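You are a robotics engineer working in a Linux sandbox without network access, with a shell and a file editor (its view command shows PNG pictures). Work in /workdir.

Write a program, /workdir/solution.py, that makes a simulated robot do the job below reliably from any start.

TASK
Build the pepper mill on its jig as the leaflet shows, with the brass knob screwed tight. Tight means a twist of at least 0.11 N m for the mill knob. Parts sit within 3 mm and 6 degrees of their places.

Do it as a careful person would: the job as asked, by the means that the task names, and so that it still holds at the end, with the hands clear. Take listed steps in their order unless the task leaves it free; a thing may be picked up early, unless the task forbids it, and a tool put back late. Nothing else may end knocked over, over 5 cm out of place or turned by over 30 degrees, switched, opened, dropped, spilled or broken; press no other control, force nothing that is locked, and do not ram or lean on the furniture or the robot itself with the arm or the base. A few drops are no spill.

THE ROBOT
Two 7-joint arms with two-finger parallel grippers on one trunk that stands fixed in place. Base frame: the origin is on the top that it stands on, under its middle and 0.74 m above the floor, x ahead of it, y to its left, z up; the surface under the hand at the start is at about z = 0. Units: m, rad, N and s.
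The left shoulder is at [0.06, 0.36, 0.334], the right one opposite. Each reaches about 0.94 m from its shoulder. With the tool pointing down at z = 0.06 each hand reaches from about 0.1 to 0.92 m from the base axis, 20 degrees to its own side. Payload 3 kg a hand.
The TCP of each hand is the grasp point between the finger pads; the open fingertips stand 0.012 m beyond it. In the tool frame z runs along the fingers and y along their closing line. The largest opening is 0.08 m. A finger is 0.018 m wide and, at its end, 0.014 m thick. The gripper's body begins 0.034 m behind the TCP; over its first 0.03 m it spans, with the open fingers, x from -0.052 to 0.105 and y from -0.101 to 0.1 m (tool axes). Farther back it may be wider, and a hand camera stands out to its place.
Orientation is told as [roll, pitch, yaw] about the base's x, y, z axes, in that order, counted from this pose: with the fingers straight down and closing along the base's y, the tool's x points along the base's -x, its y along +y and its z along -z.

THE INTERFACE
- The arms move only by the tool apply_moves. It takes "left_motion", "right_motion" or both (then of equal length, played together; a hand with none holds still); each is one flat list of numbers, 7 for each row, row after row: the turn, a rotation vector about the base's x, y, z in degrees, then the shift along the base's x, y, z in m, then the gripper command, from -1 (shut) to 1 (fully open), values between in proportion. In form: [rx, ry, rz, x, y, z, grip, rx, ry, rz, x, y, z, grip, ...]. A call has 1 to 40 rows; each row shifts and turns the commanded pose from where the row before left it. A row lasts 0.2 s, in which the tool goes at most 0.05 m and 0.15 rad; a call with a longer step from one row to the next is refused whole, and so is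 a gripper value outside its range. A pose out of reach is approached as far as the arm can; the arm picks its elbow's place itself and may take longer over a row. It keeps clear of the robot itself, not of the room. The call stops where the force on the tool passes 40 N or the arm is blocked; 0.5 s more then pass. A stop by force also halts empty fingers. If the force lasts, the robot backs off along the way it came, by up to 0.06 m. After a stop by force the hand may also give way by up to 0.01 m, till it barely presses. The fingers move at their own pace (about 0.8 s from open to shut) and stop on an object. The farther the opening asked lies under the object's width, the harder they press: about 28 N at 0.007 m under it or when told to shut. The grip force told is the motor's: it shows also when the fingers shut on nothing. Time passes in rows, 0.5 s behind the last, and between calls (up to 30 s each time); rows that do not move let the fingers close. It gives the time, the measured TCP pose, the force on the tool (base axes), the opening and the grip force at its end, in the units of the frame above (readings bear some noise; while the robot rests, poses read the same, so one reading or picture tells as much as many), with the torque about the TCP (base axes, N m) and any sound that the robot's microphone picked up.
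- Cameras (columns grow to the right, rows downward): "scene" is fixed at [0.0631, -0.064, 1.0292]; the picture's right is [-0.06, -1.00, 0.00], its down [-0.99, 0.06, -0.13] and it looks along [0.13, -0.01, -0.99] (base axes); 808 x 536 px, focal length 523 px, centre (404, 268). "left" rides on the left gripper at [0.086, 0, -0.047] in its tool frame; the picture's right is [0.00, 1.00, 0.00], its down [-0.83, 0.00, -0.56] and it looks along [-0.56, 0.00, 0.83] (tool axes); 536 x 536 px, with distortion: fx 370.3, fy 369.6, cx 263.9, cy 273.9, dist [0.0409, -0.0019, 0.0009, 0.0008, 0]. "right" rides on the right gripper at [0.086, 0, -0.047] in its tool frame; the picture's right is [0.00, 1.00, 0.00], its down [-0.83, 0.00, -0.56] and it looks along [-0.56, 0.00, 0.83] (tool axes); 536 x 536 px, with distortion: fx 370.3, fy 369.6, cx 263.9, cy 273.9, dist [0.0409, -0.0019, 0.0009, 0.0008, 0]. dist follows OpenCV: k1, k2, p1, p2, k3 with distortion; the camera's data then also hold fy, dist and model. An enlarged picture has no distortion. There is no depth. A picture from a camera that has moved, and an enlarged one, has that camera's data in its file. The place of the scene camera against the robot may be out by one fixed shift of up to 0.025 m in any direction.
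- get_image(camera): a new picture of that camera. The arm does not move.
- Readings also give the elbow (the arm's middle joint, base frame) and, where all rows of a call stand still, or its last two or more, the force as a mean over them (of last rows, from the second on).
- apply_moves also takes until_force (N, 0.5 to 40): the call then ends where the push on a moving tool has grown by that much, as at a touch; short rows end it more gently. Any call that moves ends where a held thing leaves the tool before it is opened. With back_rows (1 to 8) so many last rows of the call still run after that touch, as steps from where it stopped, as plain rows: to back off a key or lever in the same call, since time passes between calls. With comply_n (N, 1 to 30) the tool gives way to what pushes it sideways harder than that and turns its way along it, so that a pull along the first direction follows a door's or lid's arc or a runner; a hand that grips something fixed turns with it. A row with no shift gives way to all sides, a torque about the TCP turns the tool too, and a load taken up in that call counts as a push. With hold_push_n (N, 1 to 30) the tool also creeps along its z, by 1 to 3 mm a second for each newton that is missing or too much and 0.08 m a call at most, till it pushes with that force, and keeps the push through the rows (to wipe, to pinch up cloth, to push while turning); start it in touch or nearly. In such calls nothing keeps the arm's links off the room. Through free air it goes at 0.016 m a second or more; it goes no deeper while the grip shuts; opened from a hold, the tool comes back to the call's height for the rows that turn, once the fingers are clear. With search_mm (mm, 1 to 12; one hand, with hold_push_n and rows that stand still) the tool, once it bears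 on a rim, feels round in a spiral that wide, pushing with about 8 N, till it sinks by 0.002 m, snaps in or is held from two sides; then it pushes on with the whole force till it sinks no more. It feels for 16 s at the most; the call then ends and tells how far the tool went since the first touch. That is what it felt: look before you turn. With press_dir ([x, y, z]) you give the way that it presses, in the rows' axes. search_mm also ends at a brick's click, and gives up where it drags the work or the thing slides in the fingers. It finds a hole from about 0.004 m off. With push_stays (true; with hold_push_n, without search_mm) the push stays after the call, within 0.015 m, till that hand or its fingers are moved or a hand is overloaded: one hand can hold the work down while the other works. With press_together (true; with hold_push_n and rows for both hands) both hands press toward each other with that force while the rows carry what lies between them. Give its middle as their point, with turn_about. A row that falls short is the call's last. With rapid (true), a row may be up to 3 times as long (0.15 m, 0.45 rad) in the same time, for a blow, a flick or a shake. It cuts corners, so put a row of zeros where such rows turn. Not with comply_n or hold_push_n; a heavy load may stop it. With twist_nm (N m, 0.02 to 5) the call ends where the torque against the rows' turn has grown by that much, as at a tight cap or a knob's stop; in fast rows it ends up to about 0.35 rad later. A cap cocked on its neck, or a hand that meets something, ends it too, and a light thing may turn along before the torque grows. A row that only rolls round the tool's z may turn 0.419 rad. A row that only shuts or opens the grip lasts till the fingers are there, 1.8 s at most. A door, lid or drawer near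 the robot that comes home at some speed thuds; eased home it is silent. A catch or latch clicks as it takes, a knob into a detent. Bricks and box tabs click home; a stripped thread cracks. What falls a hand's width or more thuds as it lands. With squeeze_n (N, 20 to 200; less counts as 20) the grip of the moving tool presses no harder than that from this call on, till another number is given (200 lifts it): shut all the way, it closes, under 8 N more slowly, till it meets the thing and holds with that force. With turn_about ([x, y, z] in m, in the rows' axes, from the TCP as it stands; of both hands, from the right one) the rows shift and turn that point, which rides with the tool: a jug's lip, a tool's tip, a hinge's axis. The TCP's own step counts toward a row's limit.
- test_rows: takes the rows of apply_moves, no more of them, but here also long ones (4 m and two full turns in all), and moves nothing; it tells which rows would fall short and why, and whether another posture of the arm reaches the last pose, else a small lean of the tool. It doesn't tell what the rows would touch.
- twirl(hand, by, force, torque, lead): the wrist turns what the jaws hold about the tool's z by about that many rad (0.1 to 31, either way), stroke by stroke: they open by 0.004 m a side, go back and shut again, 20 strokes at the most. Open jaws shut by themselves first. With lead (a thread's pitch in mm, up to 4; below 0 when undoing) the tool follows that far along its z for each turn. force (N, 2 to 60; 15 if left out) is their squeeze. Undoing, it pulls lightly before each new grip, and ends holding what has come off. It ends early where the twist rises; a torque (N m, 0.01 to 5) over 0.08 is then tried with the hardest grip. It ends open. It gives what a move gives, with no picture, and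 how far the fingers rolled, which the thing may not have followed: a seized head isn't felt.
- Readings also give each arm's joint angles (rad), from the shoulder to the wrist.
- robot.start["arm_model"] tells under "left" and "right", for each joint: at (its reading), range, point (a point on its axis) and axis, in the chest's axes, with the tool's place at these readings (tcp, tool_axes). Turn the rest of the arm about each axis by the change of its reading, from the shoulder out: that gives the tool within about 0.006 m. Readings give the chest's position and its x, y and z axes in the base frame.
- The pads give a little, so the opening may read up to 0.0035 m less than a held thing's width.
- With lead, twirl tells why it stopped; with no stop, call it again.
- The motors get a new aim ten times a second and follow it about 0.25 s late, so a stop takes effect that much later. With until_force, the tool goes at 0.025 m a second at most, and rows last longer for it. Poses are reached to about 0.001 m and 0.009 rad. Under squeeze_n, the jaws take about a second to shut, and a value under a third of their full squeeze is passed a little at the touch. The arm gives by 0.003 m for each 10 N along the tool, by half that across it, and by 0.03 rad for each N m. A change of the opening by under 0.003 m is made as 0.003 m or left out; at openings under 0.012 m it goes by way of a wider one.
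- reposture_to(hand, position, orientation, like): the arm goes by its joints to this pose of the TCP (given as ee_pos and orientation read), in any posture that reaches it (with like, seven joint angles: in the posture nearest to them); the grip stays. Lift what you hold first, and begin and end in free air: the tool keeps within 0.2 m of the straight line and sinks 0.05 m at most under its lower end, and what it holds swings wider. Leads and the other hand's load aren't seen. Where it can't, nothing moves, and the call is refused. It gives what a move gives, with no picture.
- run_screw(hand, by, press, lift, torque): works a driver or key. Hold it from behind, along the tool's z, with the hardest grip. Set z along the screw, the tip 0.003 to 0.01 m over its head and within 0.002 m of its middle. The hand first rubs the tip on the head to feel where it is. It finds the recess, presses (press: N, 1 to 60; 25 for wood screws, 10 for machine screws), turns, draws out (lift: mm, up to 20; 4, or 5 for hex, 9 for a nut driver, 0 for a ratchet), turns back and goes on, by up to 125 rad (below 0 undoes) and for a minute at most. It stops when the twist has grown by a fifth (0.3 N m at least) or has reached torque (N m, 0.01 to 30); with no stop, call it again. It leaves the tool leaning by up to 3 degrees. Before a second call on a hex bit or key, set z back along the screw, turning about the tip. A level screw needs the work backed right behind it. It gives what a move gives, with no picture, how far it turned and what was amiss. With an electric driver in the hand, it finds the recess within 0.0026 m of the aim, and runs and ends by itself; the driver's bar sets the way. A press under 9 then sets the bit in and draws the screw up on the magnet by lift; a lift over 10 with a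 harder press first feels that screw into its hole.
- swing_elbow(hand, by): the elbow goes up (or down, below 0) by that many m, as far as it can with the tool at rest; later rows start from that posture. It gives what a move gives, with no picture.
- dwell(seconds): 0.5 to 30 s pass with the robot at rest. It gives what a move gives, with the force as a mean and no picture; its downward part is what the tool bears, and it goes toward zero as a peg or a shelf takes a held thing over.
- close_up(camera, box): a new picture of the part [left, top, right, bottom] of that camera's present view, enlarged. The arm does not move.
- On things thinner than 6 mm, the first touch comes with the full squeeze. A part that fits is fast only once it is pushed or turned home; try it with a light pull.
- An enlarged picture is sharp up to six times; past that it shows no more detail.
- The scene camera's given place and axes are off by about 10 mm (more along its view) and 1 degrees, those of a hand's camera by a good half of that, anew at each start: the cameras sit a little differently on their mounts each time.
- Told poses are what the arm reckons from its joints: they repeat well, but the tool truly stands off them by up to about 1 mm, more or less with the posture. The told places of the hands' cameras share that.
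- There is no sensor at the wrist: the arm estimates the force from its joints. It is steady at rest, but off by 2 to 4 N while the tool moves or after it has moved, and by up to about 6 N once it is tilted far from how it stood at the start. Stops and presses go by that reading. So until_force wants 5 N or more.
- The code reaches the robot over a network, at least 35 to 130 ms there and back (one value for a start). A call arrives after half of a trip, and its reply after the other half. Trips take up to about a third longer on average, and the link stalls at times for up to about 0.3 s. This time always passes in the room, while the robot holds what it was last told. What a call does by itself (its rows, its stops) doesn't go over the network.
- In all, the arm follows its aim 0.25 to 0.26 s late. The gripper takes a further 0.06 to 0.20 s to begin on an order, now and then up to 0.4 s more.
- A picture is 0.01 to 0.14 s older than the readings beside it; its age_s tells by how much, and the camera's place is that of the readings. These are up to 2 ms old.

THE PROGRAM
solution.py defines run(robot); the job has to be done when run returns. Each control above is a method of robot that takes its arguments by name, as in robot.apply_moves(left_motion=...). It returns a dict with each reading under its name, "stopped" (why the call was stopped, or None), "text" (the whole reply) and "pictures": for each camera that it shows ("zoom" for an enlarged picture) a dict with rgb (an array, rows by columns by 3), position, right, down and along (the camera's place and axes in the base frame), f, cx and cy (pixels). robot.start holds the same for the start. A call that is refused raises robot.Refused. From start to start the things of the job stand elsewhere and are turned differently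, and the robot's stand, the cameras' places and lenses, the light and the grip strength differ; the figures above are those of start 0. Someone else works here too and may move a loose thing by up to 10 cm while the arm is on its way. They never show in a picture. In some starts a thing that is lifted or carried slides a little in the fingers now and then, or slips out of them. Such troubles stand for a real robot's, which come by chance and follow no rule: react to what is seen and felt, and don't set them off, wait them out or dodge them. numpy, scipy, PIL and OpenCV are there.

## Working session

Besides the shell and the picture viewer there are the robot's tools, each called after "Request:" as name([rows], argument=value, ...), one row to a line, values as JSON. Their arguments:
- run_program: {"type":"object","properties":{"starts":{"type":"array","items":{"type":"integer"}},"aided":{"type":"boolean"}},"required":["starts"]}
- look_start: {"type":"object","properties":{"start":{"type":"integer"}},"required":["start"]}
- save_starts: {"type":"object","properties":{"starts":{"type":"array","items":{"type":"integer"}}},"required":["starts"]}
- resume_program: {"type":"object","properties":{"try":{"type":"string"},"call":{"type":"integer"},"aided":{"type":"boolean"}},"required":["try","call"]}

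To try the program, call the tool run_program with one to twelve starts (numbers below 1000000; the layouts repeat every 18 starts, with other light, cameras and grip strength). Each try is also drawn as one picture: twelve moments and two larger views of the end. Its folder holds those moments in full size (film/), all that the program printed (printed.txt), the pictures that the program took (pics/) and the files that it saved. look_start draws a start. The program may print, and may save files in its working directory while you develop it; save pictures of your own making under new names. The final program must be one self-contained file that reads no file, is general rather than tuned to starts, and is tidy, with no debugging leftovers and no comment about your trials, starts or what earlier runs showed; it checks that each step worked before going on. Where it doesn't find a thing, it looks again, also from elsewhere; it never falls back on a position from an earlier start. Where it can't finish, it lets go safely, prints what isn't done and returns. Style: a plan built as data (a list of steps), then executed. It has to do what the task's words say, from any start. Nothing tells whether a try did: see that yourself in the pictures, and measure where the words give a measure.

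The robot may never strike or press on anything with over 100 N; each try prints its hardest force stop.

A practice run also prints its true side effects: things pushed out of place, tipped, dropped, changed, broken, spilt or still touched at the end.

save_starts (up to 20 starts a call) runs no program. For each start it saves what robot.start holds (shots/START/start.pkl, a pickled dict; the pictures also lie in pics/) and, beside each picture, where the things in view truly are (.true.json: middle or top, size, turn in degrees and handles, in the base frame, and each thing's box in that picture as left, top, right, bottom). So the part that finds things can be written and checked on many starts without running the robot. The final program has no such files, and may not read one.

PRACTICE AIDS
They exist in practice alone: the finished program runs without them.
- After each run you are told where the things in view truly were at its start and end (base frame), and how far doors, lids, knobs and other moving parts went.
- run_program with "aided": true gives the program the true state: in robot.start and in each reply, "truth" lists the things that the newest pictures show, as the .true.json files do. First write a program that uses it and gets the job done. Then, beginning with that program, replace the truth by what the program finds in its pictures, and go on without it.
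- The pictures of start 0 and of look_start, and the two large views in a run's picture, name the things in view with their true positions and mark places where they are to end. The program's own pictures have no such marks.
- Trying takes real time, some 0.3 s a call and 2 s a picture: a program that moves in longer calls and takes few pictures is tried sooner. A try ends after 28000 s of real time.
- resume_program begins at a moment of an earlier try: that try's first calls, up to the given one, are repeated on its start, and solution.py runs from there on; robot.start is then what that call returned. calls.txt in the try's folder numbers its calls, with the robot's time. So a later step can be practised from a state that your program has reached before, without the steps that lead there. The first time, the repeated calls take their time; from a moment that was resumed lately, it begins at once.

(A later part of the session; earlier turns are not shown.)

```bash
cd /workdir; cat src/45_route.py src/50_arm.py
```

```text
# ------------------------------------------------------------------ routes

HOVER, TOP_HEIGHT, STAND_BACK, LEAST_ROOM = 0.065, 0.44, 0.055, 0.003

# Bends of the four inner joints that take a change of posture round an obstacle, the least first.
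DETOURS = sorted(np.pad(np.vstack([size * lattice((1, 1, 1, 1)) for size in (0.3, 0.7)]), ((0, 0), (0, 3))), key=norm)


def subdivided(corners, step):
    return np.vstack([np.linspace(start, end, int(np.abs(end - start).max() / step) + 2)[1:]
                      for start, end in zip(corners, corners[1:])])


def plan_travel(chain, start, end, room):
    """Postures a short step apart that lead through free air from one posture to another."""
    fingers = finger_balls(OPEN)
    first, last = chain.clearance(np.array([start, end]), room, fingers)
    for detour in DETOURS if last > 0 else ():
        bends = np.clip(np.linspace(start, end, 4)[1:3] + detour, chain.low, chain.high)
        corners = [start, *bends, end] if detour.any() else [start, end]
        if chain.clearance(subdivided(corners, 0.08), room, fingers).min() > 0.7 * min(0.05, first, last) - 0.002:
            return subdivided(corners, 0.9)
    raise Trouble("there is no free way to change the posture")


class Ways:
    """Candidate ways for one arm; each of its arrays has a row for every way."""

    def __init__(self, **arrays):
        self.__dict__.update(arrays)

    def __len__(self):
        return len(self.price)

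    def __getitem__(self, rows):
        return Ways(**{name: array[rows] for name, array in vars(self).items()})

    def priced(self, extra):
        ways = self[:]
        ways.price = self.price + extra
        return ways

    def resemble(self, grip):
        """Which of the ways take hold much as at a pose."""
        return (norm(self.point - grip.p) < 0.025) & ((tool_axes(self.yaw, self.lean) * grip.R).sum((1, 2)) > 2.92)

    def fanned(self, name, options):
        """Every way once with each of the options."""
        ways = self[np.repeat(np.arange(len(self)), len(options))]
        setattr(ways, name, np.array(options)[np.tile(np.arange(len(options)), len(self))])
        return ways

    def driven(self, chain, legs, room, carried, keep=40):
        """The best of the ways that can go on along the legs."""
        ways = self[:]
        ways.q, least, strain = chain.follow(self.q, legs, room, carried)
        ways.strain, ways.least = np.maximum(self.strain, strain), np.minimum(self.least, least)
        order = np.argsort(ways.cost)
        ways = ways[order[ways.least[order] > LEAST_ROOM]]
        if not len(ways):
            raise Trouble("there is no free way")
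        distinct = np.unique(np.c_[ways.q / 4, ways.yaw, ways.lean, ways.end_lean].round(1),
                             axis=0, return_index=True)[1]
        return ways[np.sort(distinct)[:keep]]

    @property
    def cost(self):
        return self.price + self.strain + 2 * np.maximum(1 - self.least / 0.02, 0) ** 2


@dataclass
class Route:
    """The posture that an arm starts from, high over the table, and the poses that it takes a part through."""
    cost: float
    top: np.ndarray
    via: Pose
    hover: Pose
    grip: Pose
    aside: Pose
    over: Pose
    end: Pose

    @property
    def poses(self):
        return self.via, self.hover, self.grip, self.hover, self.via, self.aside, self.over, self.end


def stood_back(points, yaw):
    """Where the TCP has to be for its camera to see a point past the held part."""
    return points + STAND_BACK * about_z(yaw)[..., 0]


def lowest_grip(lean):
    """The height of the TCP at which the hand just clears the table."""
    body = HAND_BALLS[:, 3] - HAND_BALLS[:, :3] @ tool_axes(0.0, lean)[2] + LEAST_ROOM + 0.001
    return max(0.0133 * np.cos(lean) + 0.009 * abs(np.sin(lean)), body.max())


def grip_yaws(part, pose):
    """The headings of the hand at which its fingers meet a part squarely."""
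    if is_lying(pose):
        return heading(pose.axis) + np.arange(0, 4, 2 if part is SHAFT else 1) * QUARTER
    return pose.yaw + np.arange(4) * QUARTER if part is SHAFT else np.arange(24) * np.pi / 12


def grip_opening(part, pose):
    width = max(2 * part.radius, part.height * (is_lying(pose) and part is not SHAFT))
    return min(OPEN, width + 0.014)


def ways_to_mill(part, pose, jig):
    """The ways to bring an upright part to the mill.

    The shaft's tip must stay clear of the hand, so a part is let go where the
    hand can't follow it any further, and slides down the rest of the way.
    """
    rank, lean, lift, yaw = np.array([(rank, *grip, yaw) for rank, grip in enumerate(part.grips)
                                      for yaw in grip_yaws(part, pose)]).T
    turns = jig.yaw - pose.yaw + np.arange(4) * QUARTER if part.keyed else np.arange(12) * np.pi / 6
    height = np.maximum(part.seat + lift, TIP_HEIGHT - np.where(lean > 0, 0.09, 0.03))
    return Ways(price=1.5 * rank, point=pose.out(lift[:, None] * UP), yaw=yaw, lean=lean, end_lean=lean, lift=lift,
                end=at_height(np.tile(jig.p, (len(lift), 1)), height), turns=np.tile(turns, (len(lift), 1)))


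def ways_to_spot(part, pose, spot, outward):
    """The ways to set a part down on a spot.

    A fallen part is turned so near to upright that it settles that way. One
    that stands on its head is laid on its side. Else it is only moved, and left
    pointing outward from the arm, from where it is easiest to stand up.
    """
    hull, rows, yaws = part.hull(pose), [], grip_yaws(part, pose)
    leans = np.radians([-45, -27, -20, -10, 0, 10, 20, 33, 45, 54, 63, 70, 80])
    for yaw, lean, end_lean in itertools.product(yaws[::2] if pose.tilt > 3 else yaws, leans[1:-3], leans):
        axes = tool_axes(yaw, lean)
        rotation = tool_axes(yaw, end_lean) @ axes.T
        tilt = np.arccos(np.clip((rotation @ pose.axis)[2], -1, 1))
        if is_upright(pose):
            along, price = part.grips[0][1], abs(lean) if end_lean == lean else None
        elif tilt < part.safe_tilt:
            along, price = part.hold, 5 * tilt
        elif pose.tilt > 2.2 and abs(tilt - QUARTER) < 0.33:
            along, price = part.height / 2, 5 * abs(tilt - QUARTER)
        else:
            along, price = part.height / 2, 8 + abs(lean) if end_lean == lean else None
        if price is None:
            continue
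        point = pose.out(along * UP)
        if is_upright(pose) and lean > 0.9:
            point = point - 0.006 * at_height(axes[:, 2], 0)
        near = np.abs((hull - point) @ axes[:, 0]) < 0.035
        point = point + axes[:, 2] * min(0.031 + ((hull - point) @ axes[:, 2])[near].min(initial=0), 0)
        point[2] = max(point[2], part.ground(pose) + lowest_grip(lean))
        lift = -((hull - point) @ rotation[2]).min()
        if lift > lowest_grip(end_lean) - 0.004:
            rows.append((price, yaw, lean, end_lean, max(lift, lowest_grip(end_lean)), *point))
    rows = np.array(rows).reshape(-1, 8)
    price, yaw, lean, end_lean, lift = rows[:, :5].T
    turns = np.where((lean == end_lean)[:, None] & is_lying(pose),
                     outward - heading(pose.axis) + np.linspace(-1, 1, 12), np.arange(12) * np.pi / 6)
    return Ways(price=price, point=rows[:, 5:], yaw=yaw, lean=lean, end_lean=end_lean, lift=lift,
                end=at_height(np.tile(spot, (len(rows), 1)), lift), turns=turns)


def plan_route(chain, ways, opening, room, goal_room, carry_height):
    """Picks the best way to take a thing and to bring it to its goal.

    The ways tell the grasp (point, yaw, lean), the goal (end, end_lean), how
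    high the TCP is over the thing's bottom (lift) and the turns that it may
    make on the way. The arm comes down to a point (via), goes on to hover over
    or behind the grasp, and leaves as it came.
    """
    fingers = finger_balls(opening)
    q, index = chain.postures(ways.point, tool_axes(ways.yaw, ways.lean))
    ways = ways[index]
    ways.q, ways.strain, ways.least = q, np.zeros(len(q)), np.ones(len(q))
    if not len(q):
        raise Trouble("it is out of reach")
    ways = ways.driven(chain, [(ways.point, tool_axes(ways.yaw, ways.lean))], room, fingers, keep=80)

    ways = ways.fanned("slant", [0.0, 1.0])
    ways.price = ways.price + 0.3 * ways.slant
    ways.hover = -HOVER * tool_axes(ways.yaw, ways.slant * ways.lean)[:, :, 2]
    ways = ways.driven(chain, [(ways.point + ways.hover, tool_axes(ways.yaw, ways.lean))], room, fingers)

    outward = at_height(ways.point[0] - chain.shoulder, 0)
    onward = at_height(ways.end[0] - ways.point[0], 0)
    ways = ways.fanned("via", [0 * UP, unit(outward) * np.clip(0.38 - norm(outward), -0.1, 0.25),
                               unit(onward) * min(0.15, norm(onward))])
    ways.price = ways.price + norm(ways.via)
    ways.via = at_height(ways.point + ways.hover + ways.via, carry_height + ways.lift)
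    load = np.vstack([fingers, [0, 0, 0, opening / 2]])
    ways = ways.driven(chain, [(ways.via, tool_axes(ways.yaw, ways.lean))], room, load)
    ways = ways.driven(chain, [(at_height(ways.via, TOP_HEIGHT), tool_axes(ways.yaw, ways.lean))],
                       room, fingers, keep=32)
    ways.top_q, hover = ways.q, ways.point + ways.hover
    legs = [(point, tool_axes(ways.yaw, ways.lean)) for point in (ways.via, hover, ways.point, hover, ways.via)]
    ways = ways.driven(chain, legs, room, fingers, keep=24)

    ways = ways.fanned("end_yaw", np.arange(12))
    ways.end_yaw = ways.yaw + ways.turns[np.arange(len(ways)), ways.end_yaw % ways.turns.shape[1]]
    ways = ways[np.arange(len(ways)) % 12 < ways.turns.shape[1]]
    twist = np.abs(wrap(ways.end_yaw - ways.yaw))
    ways = ways.priced(0.1 * twist)[twist < 2.8]
    over = at_height(ways.end, carry_height + ways.lift)
    axes = tool_axes(ways.end_yaw, ways.end_lean)
    ways = ways.driven(chain, [(stood_back(over, ways.end_yaw), axes)], goal_room, load, keep=24)
    axes = tool_axes(ways.end_yaw, ways.end_lean)
    legs = [(at_height(ways.end, carry_height + ways.lift), axes), (ways.end, axes),
            (at_height(ways.end, TOP_HEIGHT), axes)]
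    way = ways.driven(chain, legs, goal_room, fingers)[0]
    over = at_height(way.end, carry_height + way.lift)
    return Route(way.cost, way.top_q,
                 *(Pose(p, tool_axes(way.yaw, way.lean)) for p in (way.via, way.point + way.hover, way.point)),
                 *(Pose(p, tool_axes(way.end_yaw, way.end_lean)) for p in (stood_back(over, way.end_yaw), over, way.end)))


# ----------------------------------------------------------------- the arm


# Poses of the left hand for resting and for looking over the table: place, yaw, lean.
REST = (0.33, 0.55, 0.55), 0.5, 0.0
OVERVIEW = (0.34, 0.25, 0.52), 0.0, 0.44
LOOKOUTS = (((0.45, 0.42, 0.46), 0.4, 0.5), ((0.3, 0.08, 0.46), -0.5, 0.5),
            ((0.25, 0.15, 0.44), -0.3, 0.15), ((0.27, 0.56, 0.44), 0.3, 0.15))


class Dropped(Trouble):
    """The held part has left the fingers."""


class Arm:
    """One arm with its gripper and its camera."""

    def __init__(self, robot, side, bench):
        start = robot.start
        self.robot, self.bench, self.side, self.outward = robot, bench, side, 1 if side == "left" else -1
        chest = Pose(np.array(start["chest position"]), nearest_rotation(np.array(start["chest axes"]).T))
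        self.chain = Chain(start["arm_model"][side], chest)
        self.read(start)
        self.lens = start["pictures"][side]
        self.mount = self.told_mount = self.pose.inverse() @ camera_pose(self.lens)
        self.opening, self.trail = OPEN, []
        self.holding = self.held = None  # a part, and its pose in the tool
        self.origin = None               # where the hand hovered, and where that part stood
        self.jig = None                  # the jig's pose as this arm reckons it
        self.rest = self.postures_at(*REST, mirrored=True)[0]

    @property
    def other(self):
        return next(arm for arm in self.bench.arms if arm is not self)

    def read(self, reply):
        axes = Rotation.from_euler("xyz", reply[f"{self.side}_orientation"]).as_matrix()
        self.pose = Pose(np.array(reply[f"{self.side}_ee_pos"]), axes @ FINGERS_DOWN)
        self.q = np.array(reply[f"{self.side}_joint angles"])
        self.gap = reply[f"{self.side}_finger_gap"]
        self.force = np.array(reply[f"{self.side}_wrist_force"])
        return reply

    def motion(self, rows):
        grip = 2 * self.opening / OPEN - 1
        return {f"{self.side}_motion": [float(v) for row in rows for v in (*np.degrees(row[:3]), *row[3:], grip)]}

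    def play(self, rows, **options):
        """Plays rows of turn and shift; tells whether they ran to their end."""
        for first in range(0, len(rows), 40):
            reply = self.read(self.robot.apply_moves(**self.motion(rows[first:first + 40]), **options))
            if self.holding and ("left the tool" in (reply["stopped"] or "") or self.gap < 0.003):
                part, self.holding = self.holding, None
                raise Dropped(f"the {part.name} slipped out of the fingers")
            if "blocked" in (reply["stopped"] or ""):
                raise Trouble(f"the {self.side} arm was blocked")
            if reply["stopped"]:
                return False
        return True

    def rows_to(self, goal, pace):
        step = self.pose.step_to(goal)
        count = int(max(norm(step[3:]) / pace, norm(step[:3]) / min(0.14, 10 * pace))) + 1
        return [step / count] * count + [np.zeros(6)]

    def is_at(self, goal):
        return norm(goal.p - self.pose.p) < 0.003 and norm(turn_between(self.pose.R, goal.R)) < 0.03

    def move(self, goal, pace=0.04):
        """Goes straight to a pose through free air."""
        for _ in range(2):
            if not self.play(self.rows_to(goal, pace)):
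                raise Trouble(f"the {self.side} arm was stopped on its way")
            if self.is_at(goal):
                return
        raise Trouble(f"the {self.side} arm fell short")

    def feel(self, goal, pace=0.004, force=7):
        """Goes slowly toward a pose; tells whether it got there without a touch."""
        return self.play(self.rows_to(goal, pace), until_force=force)

    def approach(self, goal):
        """Feels its way to a pose at which it should touch nothing."""
        for _ in range(2):
            self.feel(goal)
            if self.is_at(goal):
                return
        raise Trouble(f"the {self.side} hand met something on its way down")

    def set_opening(self, opening):
        self.opening = opening
        self.play([np.zeros(6)] * 2)

    def travel(self, goal):
        """Goes by its joints to a posture, high over all that stands on the table."""
        if norm(self.chain.pose(goal).p - self.pose.p) < 0.01 and np.abs(goal - self.q).max() < 0.15:
            return
        room = replace(self.bench.room(self), other_arm=self.other.balls(self.other.q),
                       floor=min(LEAFLET_HEIGHT + 0.03, self.pose.p[2] - 0.06))
        for q in plan_travel(self.chain, self.q, goal, room):
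            pose = self.chain.pose(q)
            angles = Rotation.from_matrix(pose.R @ FINGERS_DOWN).as_euler("xyz")
            reply = self.robot.reposture_to(hand=self.side, position=pose.p.tolist(),
                                            orientation=angles.tolist(), like=q.tolist())
            if self.read(reply)["stopped"]:
                raise Trouble(f"the {self.side} arm was stopped while changing its posture")

    def postures_at(self, point, yaw, lean, mirrored=False):
        """The postures for a pose, the easiest first; a mirrored pose is told as for the left hand."""
        if mirrored:
            point, yaw = np.multiply(point, [1, self.outward, 1]), yaw * self.outward
        q, _ = self.chain.postures(np.array([point]), tool_axes(yaw, lean)[None])
        if not len(q):
            raise Trouble(f"a place is out of the {self.side} arm's reach")
        return q[np.argsort(self.chain.strain(q) + 0.1 * np.abs(q[:, 2]))]

    def station(self, point, yaw, lean, mirrored=False):
        """Goes by its joints to a pose high over the table."""
        q = self.postures_at(point, yaw, lean, mirrored)
        self.travel(q[np.argmax(self.chain.clearance(q, self.bench.room(self), finger_balls(OPEN)) > 0.01)])

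    def park(self):
        self.travel(self.rest)

    def rise(self):
        """Goes straight up as far as it can, forgets its trail and opens its fingers."""
        if self.pose.p[2] < TOP_HEIGHT - 0.02:
            self.play(self.rows_to(Pose(at_height(self.pose.p, TOP_HEIGHT), self.pose.R), 0.04))
        self.trail = []
        if self.opening < OPEN:
            self.set_opening(OPEN)

    def let_go(self):
        self.holding = None
        self.set_opening(min(OPEN, self.gap + 0.018))

    def set_down(self, goal):
        """Lowers the held part till it touches, lets go of it and draws back."""
        self.advance(goal.raised(0.025), pace=0.03)
        self.feel(goal.raised(-0.001), pace=0.003)
        self.let_go()
        self.retreat(len(self.trail) - 1, pace=0.02)

    def presenting(self, place):
        """The tool's pose at which the held part stands upright at a place."""
        pose = self.pose @ self.held
        twist = wrap(place.yaw - pose.yaw, QUARTER) if self.holding.keyed else 0.0
        axes = about_z(twist) @ righting(pose.axis) @ self.pose.R
        return Pose(place.p - axes @ self.held.p, axes)

    def advance(self, goal, pace=0.04):
        """Moves on, and remembers the way back."""
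        self.trail.append(self.pose)
        self.move(goal, pace)

    def retreat(self, depth=0, pace=0.04):
        """Goes back along its trail till so many of its poses are left."""
        while len(self.trail) > depth:
            self.move(self.trail[-1], pace)
            self.trail.pop()

    def clearance(self, goals, room):
        legs = [(goal.p[None], goal.R[None]) for goal in goals]
        return self.chain.follow(self.q[None], legs, room, finger_balls(self.opening))[1][0]

    def can_reach(self, goals):
        """Whether the robot itself would follow straight legs through some poses."""
        rows = [start.step_to(end) for start, end in zip((self.pose, *goals), goals)]
        return "every row is in reach" in self.robot.test_rows(**self.motion(rows))["text"]

    def fingers(self):
        return [(FINGER, self.pose @ Pose(np.array([0, side * (self.gap / 2 + 0.007), -0.049]), about_z(QUARTER)))
                for side in (-1, 1)]

    def solids(self):
        """Points around each piece of the arm that can show in a picture."""
        near = np.vstack([PALM_BALLS, finger_balls(self.gap) * [1, 1, 1, 1.5]])
        centres, radii = self.chain.balls(self.q[None], near)
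        return list(centres[0][:, None] + BALL * radii[:, None, None])

    def balls(self, q):
        centres, radii = self.chain.balls(q[None], np.vstack([HAND_BALLS, finger_balls(OPEN)]))
        return np.c_[centres[0], radii]

    def look(self, point=None, reach=0.0):
        """The camera's whole view, or an enlarged one of what is near a point."""
        height, width = self.lens["rgb"].shape[:2]
        box = [0, 0, width, height]
        if point is not None:
            x, y, depth = (self.pose @ self.mount).into(point)
            half = np.clip(self.lens["f"] * reach / max(depth, 0.02), height / 12, height / 2)
            middle = [self.lens["cx"], self.lens["cy"]] + self.lens["f"] * np.array([x, y]) / max(depth, 0.02)
            middle = np.clip(middle, half, [width - half, height - half])
            box = [int(round(v)) for v in (*(middle - half), *(middle + half))]
        picture = self.robot.close_up(camera=self.side, box=box)["pictures"]["zoom"]
        return View(picture, camera_pose(picture) @ self.told_mount.inverse(), self.mount)
```

```bash
cd /workdir; cat src/55_bench.py src/70_plan.py
```

```text
# --------------------------------------------------------------- the table

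SURE = 1.05  # the score from which a thing counts as identified

# The jig stands in the middle of the table, whose far edge is at a wall.
HALF_TABLE, NEAREST_JIG = np.array([0.4, 0.6]), Pose(np.array([0.29, 0.0, 0.0]))


class Bench:
    """What is known of the things on the table."""

    def __init__(self, robot):
        self.arms = [Arm(robot, side, self) for side in ("left", "right")]
        self.leaflet = Pose(np.array([1.0, 0.0, 0.0]))
        self.places = {}     # the poses of the jig, the holder and the loose parts
        self.scores = {}     # how well each was seen
        self.built = []      # the parts that sit in the mill
        self.fallen = set()  # the parts that may have tipped over
        feet = [at_height(arm.chain.shoulder, 0) for arm in self.arms]
        self.posts = POLE + [(*foot[:2], 0.075, 0.06) for foot in feet]
        self.blocks = [(Pose(foot - [0.06, 0, 0]), np.array([0.075, 0.1]), 0.015) for foot in feet]

    @property
    def table(self):
        return Top(Pose(at_height(self.places.get(JIG, NEAREST_JIG).p, 0)), HALF_TABLE - 0.012)

    @property
    def board(self):
        return Top(self.places[JIG].raised(BOARD_HEIGHT), np.full(2, 0.056))

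    def missing(self, things):
        return [thing for thing in things if thing not in self.places and thing not in self.built]

    def seat(self, part, jig=None):
        jig = jig or self.places[JIG]
        return Pose(at_height(jig.p, part.seat), jig.R)

    def mill(self, jig=None):
        return [(part, self.seat(part, jig)) for part in self.built]

    def things(self, but=None):
        return [(thing, pose) for thing, pose in self.places.items() if thing is not but] + self.mill()

    def room(self, arm, but=None, mill=True):
        posts, blocks = list(self.posts), list(self.blocks)
        for thing, pose in self.things(but):
            if thing in (JIG, HOLDER):
                top, half = thing.shape.outside[1]
                blocks.append((pose, half * np.array([1, thing.shape.stretch]), top))
            elif thing in self.built and not mill:
                continue
            elif abs(pose.axis[2]) > 0.9:
                posts.append((*thing.middle(pose)[:2], thing.radius, thing.hull(pose)[:, 2].max()))
            else:
                points = pose.out(np.linspace(0.1, 0.9, 2 + int(thing.height / 0.015))[:, None] * thing.height * UP)
                posts += [(x, y, thing.radius, z + thing.radius) for x, y, z in points]
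        if mill and JIG in self.places:
            posts.append((*self.places[JIG].p[:2], 0.019, BOSS_HEIGHT))
        if SHAFT in self.missing(PARTS) and HOLDER in self.places:
            posts.append((*self.places[HOLDER].p[:2], 0.03, TIP_HEIGHT))
        wall = self.table.middle.p[0] + HALF_TABLE[0] - 0.002
        return Room(posts, blocks, self.leaflet, wall, arm.other.balls(arm.other.rest))

    def sight(self, view, top, smoothing):
        """A view with everything masked that is known to be there, or may be in its seat."""
        solids = [solid for arm in self.arms for solid in arm.solids()]
        things = self.things(but=JIG if top.middle.p[2] else None)
        if JIG in self.places:
            things += [(BOSS, self.places[JIG]), *((part, self.seat(part)) for part in PARTS[len(self.built):][:1])]
        solids += [np.vstack([(x, y, z) + BALL * (r, r, 0) for z in (0, high)]) for x, y, r, high in self.posts]
        solids += [pose.out((lattice((1, 1, 1)) + UP) * (*half, high / 2)) for pose, half, high in self.blocks]
        solids += [(thing.hull(pose)[:, None] + 0.003 * BALL).reshape(-1, 3) for thing, pose in things]
        return Sight(view, top, solids + [leaflet_corners(self.leaflet, 0.012)], smoothing)

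    def scan(self, arm, view, top, things, depth=0.0):
        """Enlarges the odd patches of a view, one by one, till the things are found."""
        if SHAFT in self.missing(things):
            self.find_shaft_in_holder(arm)
        tried = []
        while self.missing(things):
            fresh = [blob for blob in self.sight(view, top, smoothing=16).blobs()
                     if all(norm(blob.pixel - old.pixel) > 3 for old in tried)]
            if not fresh or len(tried) > 25:
                return
            blob = fresh[0]
            tried.append(blob)
            wanted = self.missing(things)
            if blob.length < min(thing.radius for thing in wanted):
                continue
            sight = self.sight(arm.look(blob.point(0.015), 0.6 * blob.length + 0.012), top, smoothing=60)
            rivals = [thing for thing in things if thing in wanted or self.scores.get(thing, 2) < 1.4]
            score, thing, pose = identify(sight, blob, rivals, self.fallen, depth)
            if score < SURE and not blob.cut and blob.length > 0.013 and set(wanted) - self.fallen:
                score, thing, pose = max((score, thing, pose), identify(sight, blob, wanted, wanted, depth),
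                                         key=lambda found: found[0])
            if score > (self.scores[thing] if thing in self.places else SURE) and not self.is_in_fixture(thing, pose):
                self.places[thing], self.scores[thing] = pose, score

    def is_in_fixture(self, thing, pose):
        return thing in PARTS and is_upright(pose) and any(
            norm((pose.p - self.places[fixture].p)[:2]) < 0.025 for fixture in (JIG, HOLDER))

    def find_shaft_in_holder(self, arm):
        guess = self.places[HOLDER].raised(HOLDER.shape.bore[0, 0])
        sway = freedom((0.002, 0.002, 0), (0.04, 0.04, 0))
        if locate(arm.look(SHAFT.middle(guess), 0.08), ROD, guess, sway, self.things(), pivot=guess.p)[1] > 0.3:
            self.places[SHAFT], self.scores[SHAFT] = guess, 2

    def free_spots(self, arm, count=3):
        """Places well inside the table's edges that have much room around them and are handy for an arm."""
        spots = [0.34, self.places[JIG].p[1], 0.0] + lattice((9, 23, 1))[1::3] * [0.18, HALF_TABLE[1] - 0.14, 0]
        room = self.room(arm)
        space = np.minimum(room.distance(spots), room.distance(spots + 0.14 * UP) - 0.05)
        awkward = np.abs(norm(spots - at_height(arm.chain.shoulder, 0)) - 0.37)
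        merit, found = np.minimum(space, 0.12) - 0.4 * awkward - 0.03 * norm(spots - self.places[JIG].p), []
        for _ in range(count):
            found.append(spots[merit.argmax()])
            merit[norm(spots - found[-1]) < 0.1] = -1
        return found


# ---------------------------------------------------------------- the plan

@dataclass(frozen=True)
class Step:
    words: str
    action: str
    arguments: tuple = ()
    attempts: int = 3


PLAN = [
    Step("raise the hands", "raise_hands"),
    Step("find the jig", "find_fixtures", ((JIG, HOLDER), 0.025)),
    Step("calibrate the left camera", "calibrate", (0,)),
    Step("calibrate the right camera", "calibrate", (1,)),
    Step("find the shaft's holder", "find_fixtures", ((HOLDER,), 0.0)),
    Step("find the parts", "find_parts"),
    *(Step(f"fit the {part.name}", "fit", (part,), attempts=8) for part in PARTS),
    Step("screw the knob tight", "tighten"),
    Step("take the hands clear", "clear_hands"),
]


def carry_out(job, step):
    """Tries a step till it has worked; tells whether it has."""
    for _ in range(step.attempts):
        try:
            getattr(job, step.action)(*step.arguments)
            return True
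        except Exception as trouble:
            print(f"Trying to {step.words}: {trouble}.")
            job.bench.fallen.update(part for part in step.arguments if part in PARTS)
            job.recover()
    return False


def run(robot):
    job = Job(robot)
    for index, step in enumerate(PLAN):
        if not carry_out(job, step):
            with suppress(Exception):
                job.clear_hands()
            print("Not done: " + "; ".join(left.words for left in PLAN[index:]) + ".")
            return
    print("The pepper mill is built, and its knob is tight.")
```

```bash
cd /workdir; cat src/60_job.py
```

```text
# ----------------------------------------------------------------- the job

# Stands for looking at the jig: change of the hand's yaw, its lean, the camera's distance.
CALIBRATION_STANDS = (0.0, 0.0, 0.3), (-1.2, 0.0, 0.19), (-0.6, LEAN, 0.19), (0.6, LEAN, 0.19), (1.2, 0.0, 0.19)
INSPECTION_STANDS = (-0.8, 0.0, 0.24), (0.8, 0.0, 0.24), (-0.2, 0.0, 0.3), (1.3, 0.0, 0.3), (-1.3, 0.0, 0.3)

# Where a part is tried next when it doesn't go on: mm along and across the hand, and a turn.
NUDGES = ((0, 0, 0), (0, 0, 0), (1, 0, 0), (-1, 0, 0), (0, 0.8, 0.06), (0, -0.8, -0.06), (2, 0, 0), (-2, 0, 0),
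          (0, 0, 0.14), (0, 0, -0.14), (3, 0, 0), (-3, 0, 0))

DETOUR_PRICE = 2.5  # what it costs to set a part down on the way

KNOB_TORQUE, KNOB_PITCH, KNOB_RUN = 0.16, 0.8, 0.0048  # N m, mm, and how far it screws down


def carry_height(part):
    return 0.08 if part is SHAFT else TIP_HEIGHT + 0.014


class Job:
    """The steps of the job."""

    def __init__(self, robot):
        self.robot, self.bench = robot, Bench(robot)
        self.arms = self.bench.arms
        self.stale, self.just_surveyed = True, False
        self.tried = defaultdict(list)  # for a part and an arm: the grips tried, and the price of another try

    # ---- looking

    def look_over_table(self, things, needed, depth=0.0):
        """Finds the leaflet and the things anew; looks from further places for those that are needed."""
        bench = self.bench
        for arm in sorted(self.arms, key=lambda arm: arm.outward * arm.pose.p[1]):
            arm.station(*OVERVIEW, mirrored=True)
        views = [arm.look() for arm in self.arms]
        leaflet, contrast = find_leaflet(views)
        if contrast < 0.4:
            raise Trouble("the leaflet is not to be seen")
        bench.leaflet = leaflet
        for thing in things:
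            bench.places.pop(thing, None)
        for arm, view in zip(self.arms, views):
            bench.scan(arm, view, bench.table, things, depth)
        for arm, lookout in itertools.product(self.arms, LOOKOUTS):
            if bench.missing(needed):
                arm.other.park()
                arm.station(*lookout, mirrored=True)
                view = arm.look()
                bench.scan(arm, view, bench.table, things, depth)
                if bench.fallen.intersection(needed):
                    bench.scan(arm, view, bench.board, bench.missing(needed))

    def find_fixtures(self, things, depth):
        self.look_over_table(things, things, depth)
        for thing in self.bench.missing(things):
            raise Trouble(f"the {thing.name} is not to be seen")

    def find_parts(self, needed=PARTS):
        self.look_over_table([part for part in PARTS if part not in self.bench.built], needed)
        self.stale, self.just_surveyed = False, True

    def go_over_jig(self, arm):
        jig = self.bench.places[JIG]
        arm.other.park()
        arm.station(at_height(jig.p, TOP_HEIGHT), heading(jig.p - arm.chain.shoulder) / 2, 0.0)
        arm.trail = [arm.pose]

    def face(self, arm, point, change, lean, distance):
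        """Goes from over the jig to a stand that faces a point; tells whether there was room for that."""
        axes = about_z(change) @ arm.trail[0].R @ turn([0.0, lean, 0.0])
        goal = Pose(point - axes @ (arm.mount.p + distance * arm.mount.axis), axes)
        free = arm.clearance([goal, arm.trail[0]], self.bench.room(arm)) > 0.01
        if free:
            arm.move(goal)
        return free

    def calibrate(self, side):
        """Finds how a camera truly sits on its hand, from views of the jig."""
        arm, jig, matches = self.arms[side], self.bench.places[JIG], []
        jig = Pose(at_height(jig.p, 0), jig.R)
        self.go_over_jig(arm)
        for stand in (None, *CALIBRATION_STANDS):
            boss = jig.out(BOSS_HEIGHT * UP)
            if stand and not self.face(arm, boss, *stand):
                continue
            view = arm.look(boss, 0.035 if stand else 0.08)
            pose, support = locate(view, JIG, jig, freedom((0.03, 0.03, 0.025), (0, 0, 0.05)), keep=5)
            if support > 0.45:
                matches.append(Match.of(view, JIG.shape, pose, (), 3))
                arm.mount, jig = adjust_mount(matches, jig, arm.told_mount)
        arm.retreat()
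        views = [match.view for match in matches]
        for _ in range(2):
            for view in views:
                view.camera = view.tool @ arm.mount
            fits = [locate(view, JIG, jig, freedom((0.002, 0.002, 0.003), (0, 0, 0.02)), keep=1) for view in views]
            matches = [Match.of(view, JIG.shape, pose, (), 3) for view, (pose, _) in zip(views, fits)]
            arm.mount, jig = adjust_mount(matches, jig, arm.told_mount)
        if sum(support > 0.45 and norm((pose.p - jig.p)[:2]) < 0.0018 for pose, support in fits) < 4:
            arm.mount = arm.told_mount
            raise Trouble(f"the {arm.side} camera's views of the jig don't agree")
        arm.jig = self.bench.places[JIG] = Pose(at_height(jig.p, 0), jig.R)

    def check_surroundings(self, arm, point):
        if not self.just_surveyed and self.bench.sight(arm.look(), self.bench.table, 30).has_stray(point, 0.2):
            raise Trouble("something on the table has been moved")

    def find_below(self, arm, part):
        """Measures a part exactly from the hand that hovers over it."""
        guess, hiders = self.bench.places[part], self.bench.things(but=part) + arm.fingers()
        view = arm.look(part.middle(guess), 0.55 * part.size + 0.008)
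        sway = 0.03 * (part is SHAFT and is_upright(guess))
        free = freedom((0.007, 0.007, 0), (sway, sway, 0.3 if is_lying(guess) else 0.15 * part.keyed))
        guesses = [guess, part.reversed(guess)] if part in self.bench.fallen and part.has_ends else [guess]
        fits = [locate(view, part, each.spun(spin), free, hiders)
                for each in guesses for spin in ((0.0,) if is_lying(each) else part.spins)]
        pose, support = max(fits, key=lambda fit: fit[1] + 0.1 * is_upright(fit[0]) + 0.02 * fit[0].axis @ guess.axis)
        if support < 0.27:
            raise Trouble(f"the {part.name} is no longer where it was")
        self.bench.places[part] = pose
        return pose

    def find_in_hand(self, arm):
        """Measures how the held part sits in the fingers: as it was taken, slid down, or askew."""
        part, guess = arm.holding, arm.pose @ arm.held
        if part is SHAFT:
            view = arm.look(guess.out(0.01 * UP), 0.022)
        else:
            view = arm.look(part.middle(guess), 0.55 * part.size + 0.006)
        across = arm.pose.R[:, 1]
        axes = np.c_[np.cross(across, UP), across, UP]
        tilt, spin = 0.001 / max(norm(arm.held.p), 0.03), 0.04 * part.keyed
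        slips = [freedom((0.001, 0.001, 0.001), (tilt / 2, tilt, spin), axes),
                 freedom((0.001, 0.001, 0.012), (tilt / 2, tilt, spin), axes),
                 freedom((0.005, 0.001, 0.012), (tilt, 6 * tilt, 3 * spin), axes)]
        pose, support = locate_nearest(view, part, guess, slips[:1 if part is SPRING else None],
                                       arm.fingers(), arm.pose.p)
        if support < 0.22:
            raise Trouble(f"the {part.name} is not to be seen in the fingers")
        arm.held = arm.pose.inverse() @ pose

    def find_entry(self, arm, part):
        """Where a part has to go in: the jig's socket, or the shaft's tip."""
        hiders = [(part, arm.pose @ arm.held)]
        if part is SHAFT:
            view = arm.look(arm.jig.out(BOSS_HEIGHT * UP), 0.028)
            entry, support = locate(view, JIG, arm.jig, freedom((0.003, 0.003, 0)), hiders)
        else:
            view, seat = arm.look(arm.jig.out((TIP_HEIGHT - 0.007) * UP), 0.018), self.bench.seat(SHAFT, arm.jig)
            sways = [freedom((0.001, 0.001, 0), (sway, sway, 0.05)) for sway in (0.02, 0.06)]
            hiders += self.bench.mill(arm.jig)[1:]
            shaft, support = locate_nearest(view, SHAFT, seat, sways, hiders, seat.p)
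            entry = Pose(shaft.out((SHAFT.height - 0.005) * UP))
        if support < 0.35:
            raise Trouble(f"the place for the {part.name} is not to be seen")
        return Pose(at_height(entry.p, 0), arm.jig.R)

    def inspect(self, arm, part, run=0.0):
        """Looks at a part's seat from two sides, and up to a run over it; gives the part's pose if it is there."""
        seat = self.bench.seat(part, arm.jig).raised(run / 2)
        point = seat.out((part.height - 0.01 if part is SHAFT else part.height / 2) * UP)
        reach, play = (0.02, 0.008) if part is SHAFT else (0.55 * part.size + 0.006, 0.005)
        hiders = [(JIG, arm.jig), *(pair for pair in self.bench.mill(arm.jig) if pair[0] is not part)]
        rays, offsets = [], []
        self.go_over_jig(arm)
        for stand in INSPECTION_STANDS:
            if offsets or not self.face(arm, point, *stand):
                continue
            view = arm.look(point, reach)
            pose, support = locate(view, part, seat, freedom((play, play, 0), (0, 0, 0.1 * part.keyed)), hiders)
            if support > 0.3:
                rays.append((view.camera.p - point, unit(point + pose.p - seat.p - view.camera.p)))
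                offsets = [offset for offset, apart in (crossing(ray, rays[-1]) for ray in rays[:-1])
                           if apart < 0.002 and norm(offset[:2]) < play - 0.002 and abs(offset[2]) < 0.0028 + run / 2]
        arm.retreat()
        return seat.shifted(offsets[0]) if offsets else None

    # ---- handling

    def best_route(self, part, choices, to_mill, slack=0.0):
        """The best route and its arm, from pairs of an arm and its ways; a grasp is rather not tried twice."""
        routes, opening = [], grip_opening(part, self.bench.places[part])
        for arm, ways in choices:
            for grip, price in self.tried[part, arm]:
                ways = ways.priced(price * ways.resemble(grip))
            rooms = replace(self.bench.room(arm, part), slack=slack), self.bench.room(arm, part, mill=not to_mill)
            with suppress(Trouble):
                routes.append((plan_route(arm.chain, ways, opening, *rooms, carry_height(part)), arm))
        return min(routes, key=lambda found: found[0].cost, default=(None, None))

    def choose_route(self, part):
        """A route and its arm, and whether it leads to the mill rather than to a handier spot."""
        pose = self.bench.places[part]
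        choices = [(arm, ways_to_mill(part, pose, arm.jig)) for arm in self.arms if is_upright(pose)]
        direct = self.best_route(part, choices, to_mill=True)
        if direct[0] and direct[0].cost < DETOUR_PRICE:
            return *direct, True
        choices = [(arm, ways_to_spot(part, pose, spot, heading(spot - arm.chain.shoulder)))
                   for arm in self.arms for spot in self.bench.free_spots(arm)]
        detour = self.best_route(part, choices, to_mill=False)
        if direct[0] and (not detour[0] or direct[0].cost < detour[0].cost + DETOUR_PRICE):
            return *direct, True
        detour = detour if detour[0] else self.best_route(part, choices, to_mill=False, slack=0.006)
        if not detour[0]:
            raise Trouble(f"neither hand can get at the {part.name}")
        return *detour, False

    def take(self, arm, part, route):
        """Grips a part and lifts it to the route's via point; tells whether the route has proved fit for that."""
        before = self.bench.places[part]
        arm.other.park()
        arm.travel(route.top)
        self.check_surroundings(arm, route.grip.p)
        arm.opening = opening = grip_opening(part, before)
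        fit = arm.can_reach(route.poses) and arm.clearance(route.poses[:3], self.bench.room(arm, part)) > -0.008
        self.tried[part, arm].append((route.grip, 0.7 if fit else 20.0))
        if not fit:
            return False
        arm.advance(route.via)
        arm.advance(route.hover)
        pose = self.find_below(arm, part)
        self.check_surroundings(arm, route.grip.p)
        if pose.axis @ before.axis < 0:
            arm.retreat()
            return False
        spin = wrap(pose.yaw - before.yaw, QUARTER) if part is SHAFT else 0.0
        if is_lying(pose):
            spin = heading(pose.axis) - heading(before.axis)
        on_axis = before.into(route.grip.p) * UP
        grip = Pose(route.grip.p + at_height(pose.out(on_axis) - before.out(on_axis), 0), about_z(spin) @ route.grip.R)
        hover = grip.shifted(route.hover.p - route.grip.p)
        arm.move(hover)
        arm.trail.append(hover)
        arm.approach(grip)
        arm.origin, arm.held = (hover, pose), arm.pose.inverse() @ pose
        arm.held.p[1] -= arm.held.out(on_axis)[1]
        arm.set_opening(0.0)
        if not 0.003 < arm.gap < opening - 0.008:
            arm.set_opening(opening)
            raise Trouble(f"the fingers missed the {part.name}")
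        arm.holding = part
        del self.bench.places[part]
        arm.retreat(depth=1, pace=0.03)
        return True

    def set_aside(self, arm, part, route):
        """Sets the held part down on a free spot, turning it toward upright on the way."""
        self.bench.fallen.add(part)
        self.stale = True
        arm.advance(route.aside)
        arm.advance(route.over)
        arm.set_down(route.end)
        arm.rise()

    def bring(self, part):
        """Brings a part to the mill, by way of a free spot where it has fallen or is hard to get at.

        Gives the arm that did so, or nothing where the part isn't on the table.
        """
        for _ in range(8):
            if self.stale or self.bench.missing([part]):
                self.find_parts([part])
            if self.bench.missing([part]):
                return None
            route, arm, to_mill = self.choose_route(part)
            if not self.take(arm, part, route):
                continue
            if to_mill:
                self.thread(arm, part, route)
                return arm
            self.set_aside(arm, part, route)
        raise Trouble(f"the {part.name} can't be brought to a handy place")

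    def lower(self, arm, place, depth, enough):
        """Lowers the held part at a place, trying around it till its bottom is low enough."""
        def goal(nudge, height):
            along, across, twist = nudge
            side = arm.pose.R[:, 1]
            point = at_height(place.p, height) + 0.001 * (along * np.cross(side, UP) + across * side)
            return arm.presenting(Pose(point, about_z(twist) @ place.R))

        def bottom():
            return (arm.pose @ arm.held).p[2]

        for attempt, nudge in enumerate(NUDGES):
            if attempt == 1 and bottom() > enough:
                self.find_in_hand(arm)
            if bottom() < enough:
                return
            if attempt:
                arm.move(arm.pose.raised(0.004), pace=0.004)
                arm.move(goal(nudge, bottom()), pace=0.004)
            arm.feel(goal(nudge, depth), pace=0.003)
        if bottom() > enough:
            raise Trouble(f"the {arm.holding.name} doesn't go on")

    def thread(self, arm, part, route):
        """Brings the held part over the mill and down to its seat, or as near as the hand can follow."""
        arm.advance(route.aside)
        self.find_in_hand(arm)
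        entry = self.find_entry(arm, part)
        if (arm.pose @ arm.held).tilt > 0.3:
            raise Trouble(f"the {part.name} is askew in the fingers")
        start = arm.presenting(entry.raised(carry_height(part)))
        if start.p[2] > arm.pose.p[2] + 0.002:
            arm.advance(Pose(at_height(arm.pose.p, start.p[2]), arm.pose.R))
        arm.advance(start, pace=0.02)
        arm.trail.append(arm.pose)
        if part is SHAFT:
            self.lower(arm, entry, part.seat - 0.001, part.seat + 0.003)
        elif part is KNOB:
            self.lower(arm, entry, part.seat + KNOB_RUN - 0.002, TIP_HEIGHT - 0.004)
        else:
            end = max(part.seat - 0.001, route.end.p[2] + carry_height(part) - start.p[2])
            if end < SHOULDER_HEIGHT - 0.01:
                self.lower(arm, entry, SHOULDER_HEIGHT - 0.008, SHOULDER_HEIGHT - 0.004)
                entry = arm.jig.shifted(np.clip((entry.p - arm.jig.p) / 2, -0.001, 0.001))
            self.lower(arm, entry, end, end + 0.0035)
        arm.let_go()
        arm.retreat(len(arm.trail) - 1, pace=0.025)
        arm.rise()

    def put_back(self, arm):
        """Returns the held part to where it stood."""
        hover, place = arm.origin
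        grip = place @ arm.held.inverse()
        arm.retreat(depth=1, pace=0.02)
        arm.advance(hover)
        if arm.holding is SHAFT and is_upright(place):
            arm.advance(grip.raised(0.025), pace=0.02)
            with suppress(Trouble):
                self.lower(arm, place, place.p[2] - 0.001, place.p[2] + 0.003)
            arm.let_go()
        else:
            arm.set_down(grip)

    # ---- the steps

    def raise_hands(self):
        for arm in self.arms:
            arm.rise()
            arm.move(Pose(np.minimum(arm.pose.p, [0.45, 1.0, 1.0]), arm.pose.R))
        self.clear_hands()

    def clear_hands(self):
        for arm in sorted(self.arms, key=lambda arm: -arm.pose.p[2]):
            arm.park()

    def fit(self, part):
        """Takes a part from the table, fits it to the mill and checks that it sits there."""
        bench = self.bench
        arm = self.bring(part)
        bench.places[part] = bench.seat(part)
        if not any(self.inspect(arm, part, KNOB_RUN * (part is KNOB)) for arm in ((arm, arm.other) if arm else self.arms)):
            raise Trouble(f"the {part.name} is neither in its seat nor on the table")
        del bench.places[part]
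        bench.built.append(part)
        self.just_surveyed = False

    def tighten(self):
        """Turns the knob till its twist has risen to the torque that holds it tight."""
        arm = min(self.arms, key=lambda arm: norm(arm.pose.p - arm.jig.p))
        knob = self.inspect(arm, KNOB, KNOB_RUN)
        if not knob:
            raise Trouble("the knob is not to be seen on the shaft")
        grip = Pose(knob.out(KNOB.grips[0][1] * UP), arm.pose.R)
        arm.opening = grip_opening(KNOB, knob)
        arm.move(grip.raised(0.04))
        arm.approach(grip)
        for _ in range(6):
            reply = arm.read(self.robot.twirl(hand=arm.side, by=31, force=15, torque=KNOB_TORQUE, lead=KNOB_PITCH))
            if "rose to the torque" in (reply["stopped"] or ""):
                break
        else:
            raise Trouble("the knob doesn't get tight")
        arm.rise()
        if not self.inspect(arm, KNOB):
            raise Trouble("the knob is not down on the plate")

    def recover(self):
        """Puts back what a hand still holds, and takes the hands up and out of the way."""
        self.stale = True
        for arm in self.arms:
            for _ in range(3):
                try:
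                    if arm.holding:
                        self.put_back(arm)
                    arm.retreat(pace=0.025)
                    arm.rise()
                    break
                except Exception as trouble:
                    print(f"While drawing back: {trouble}.")
```

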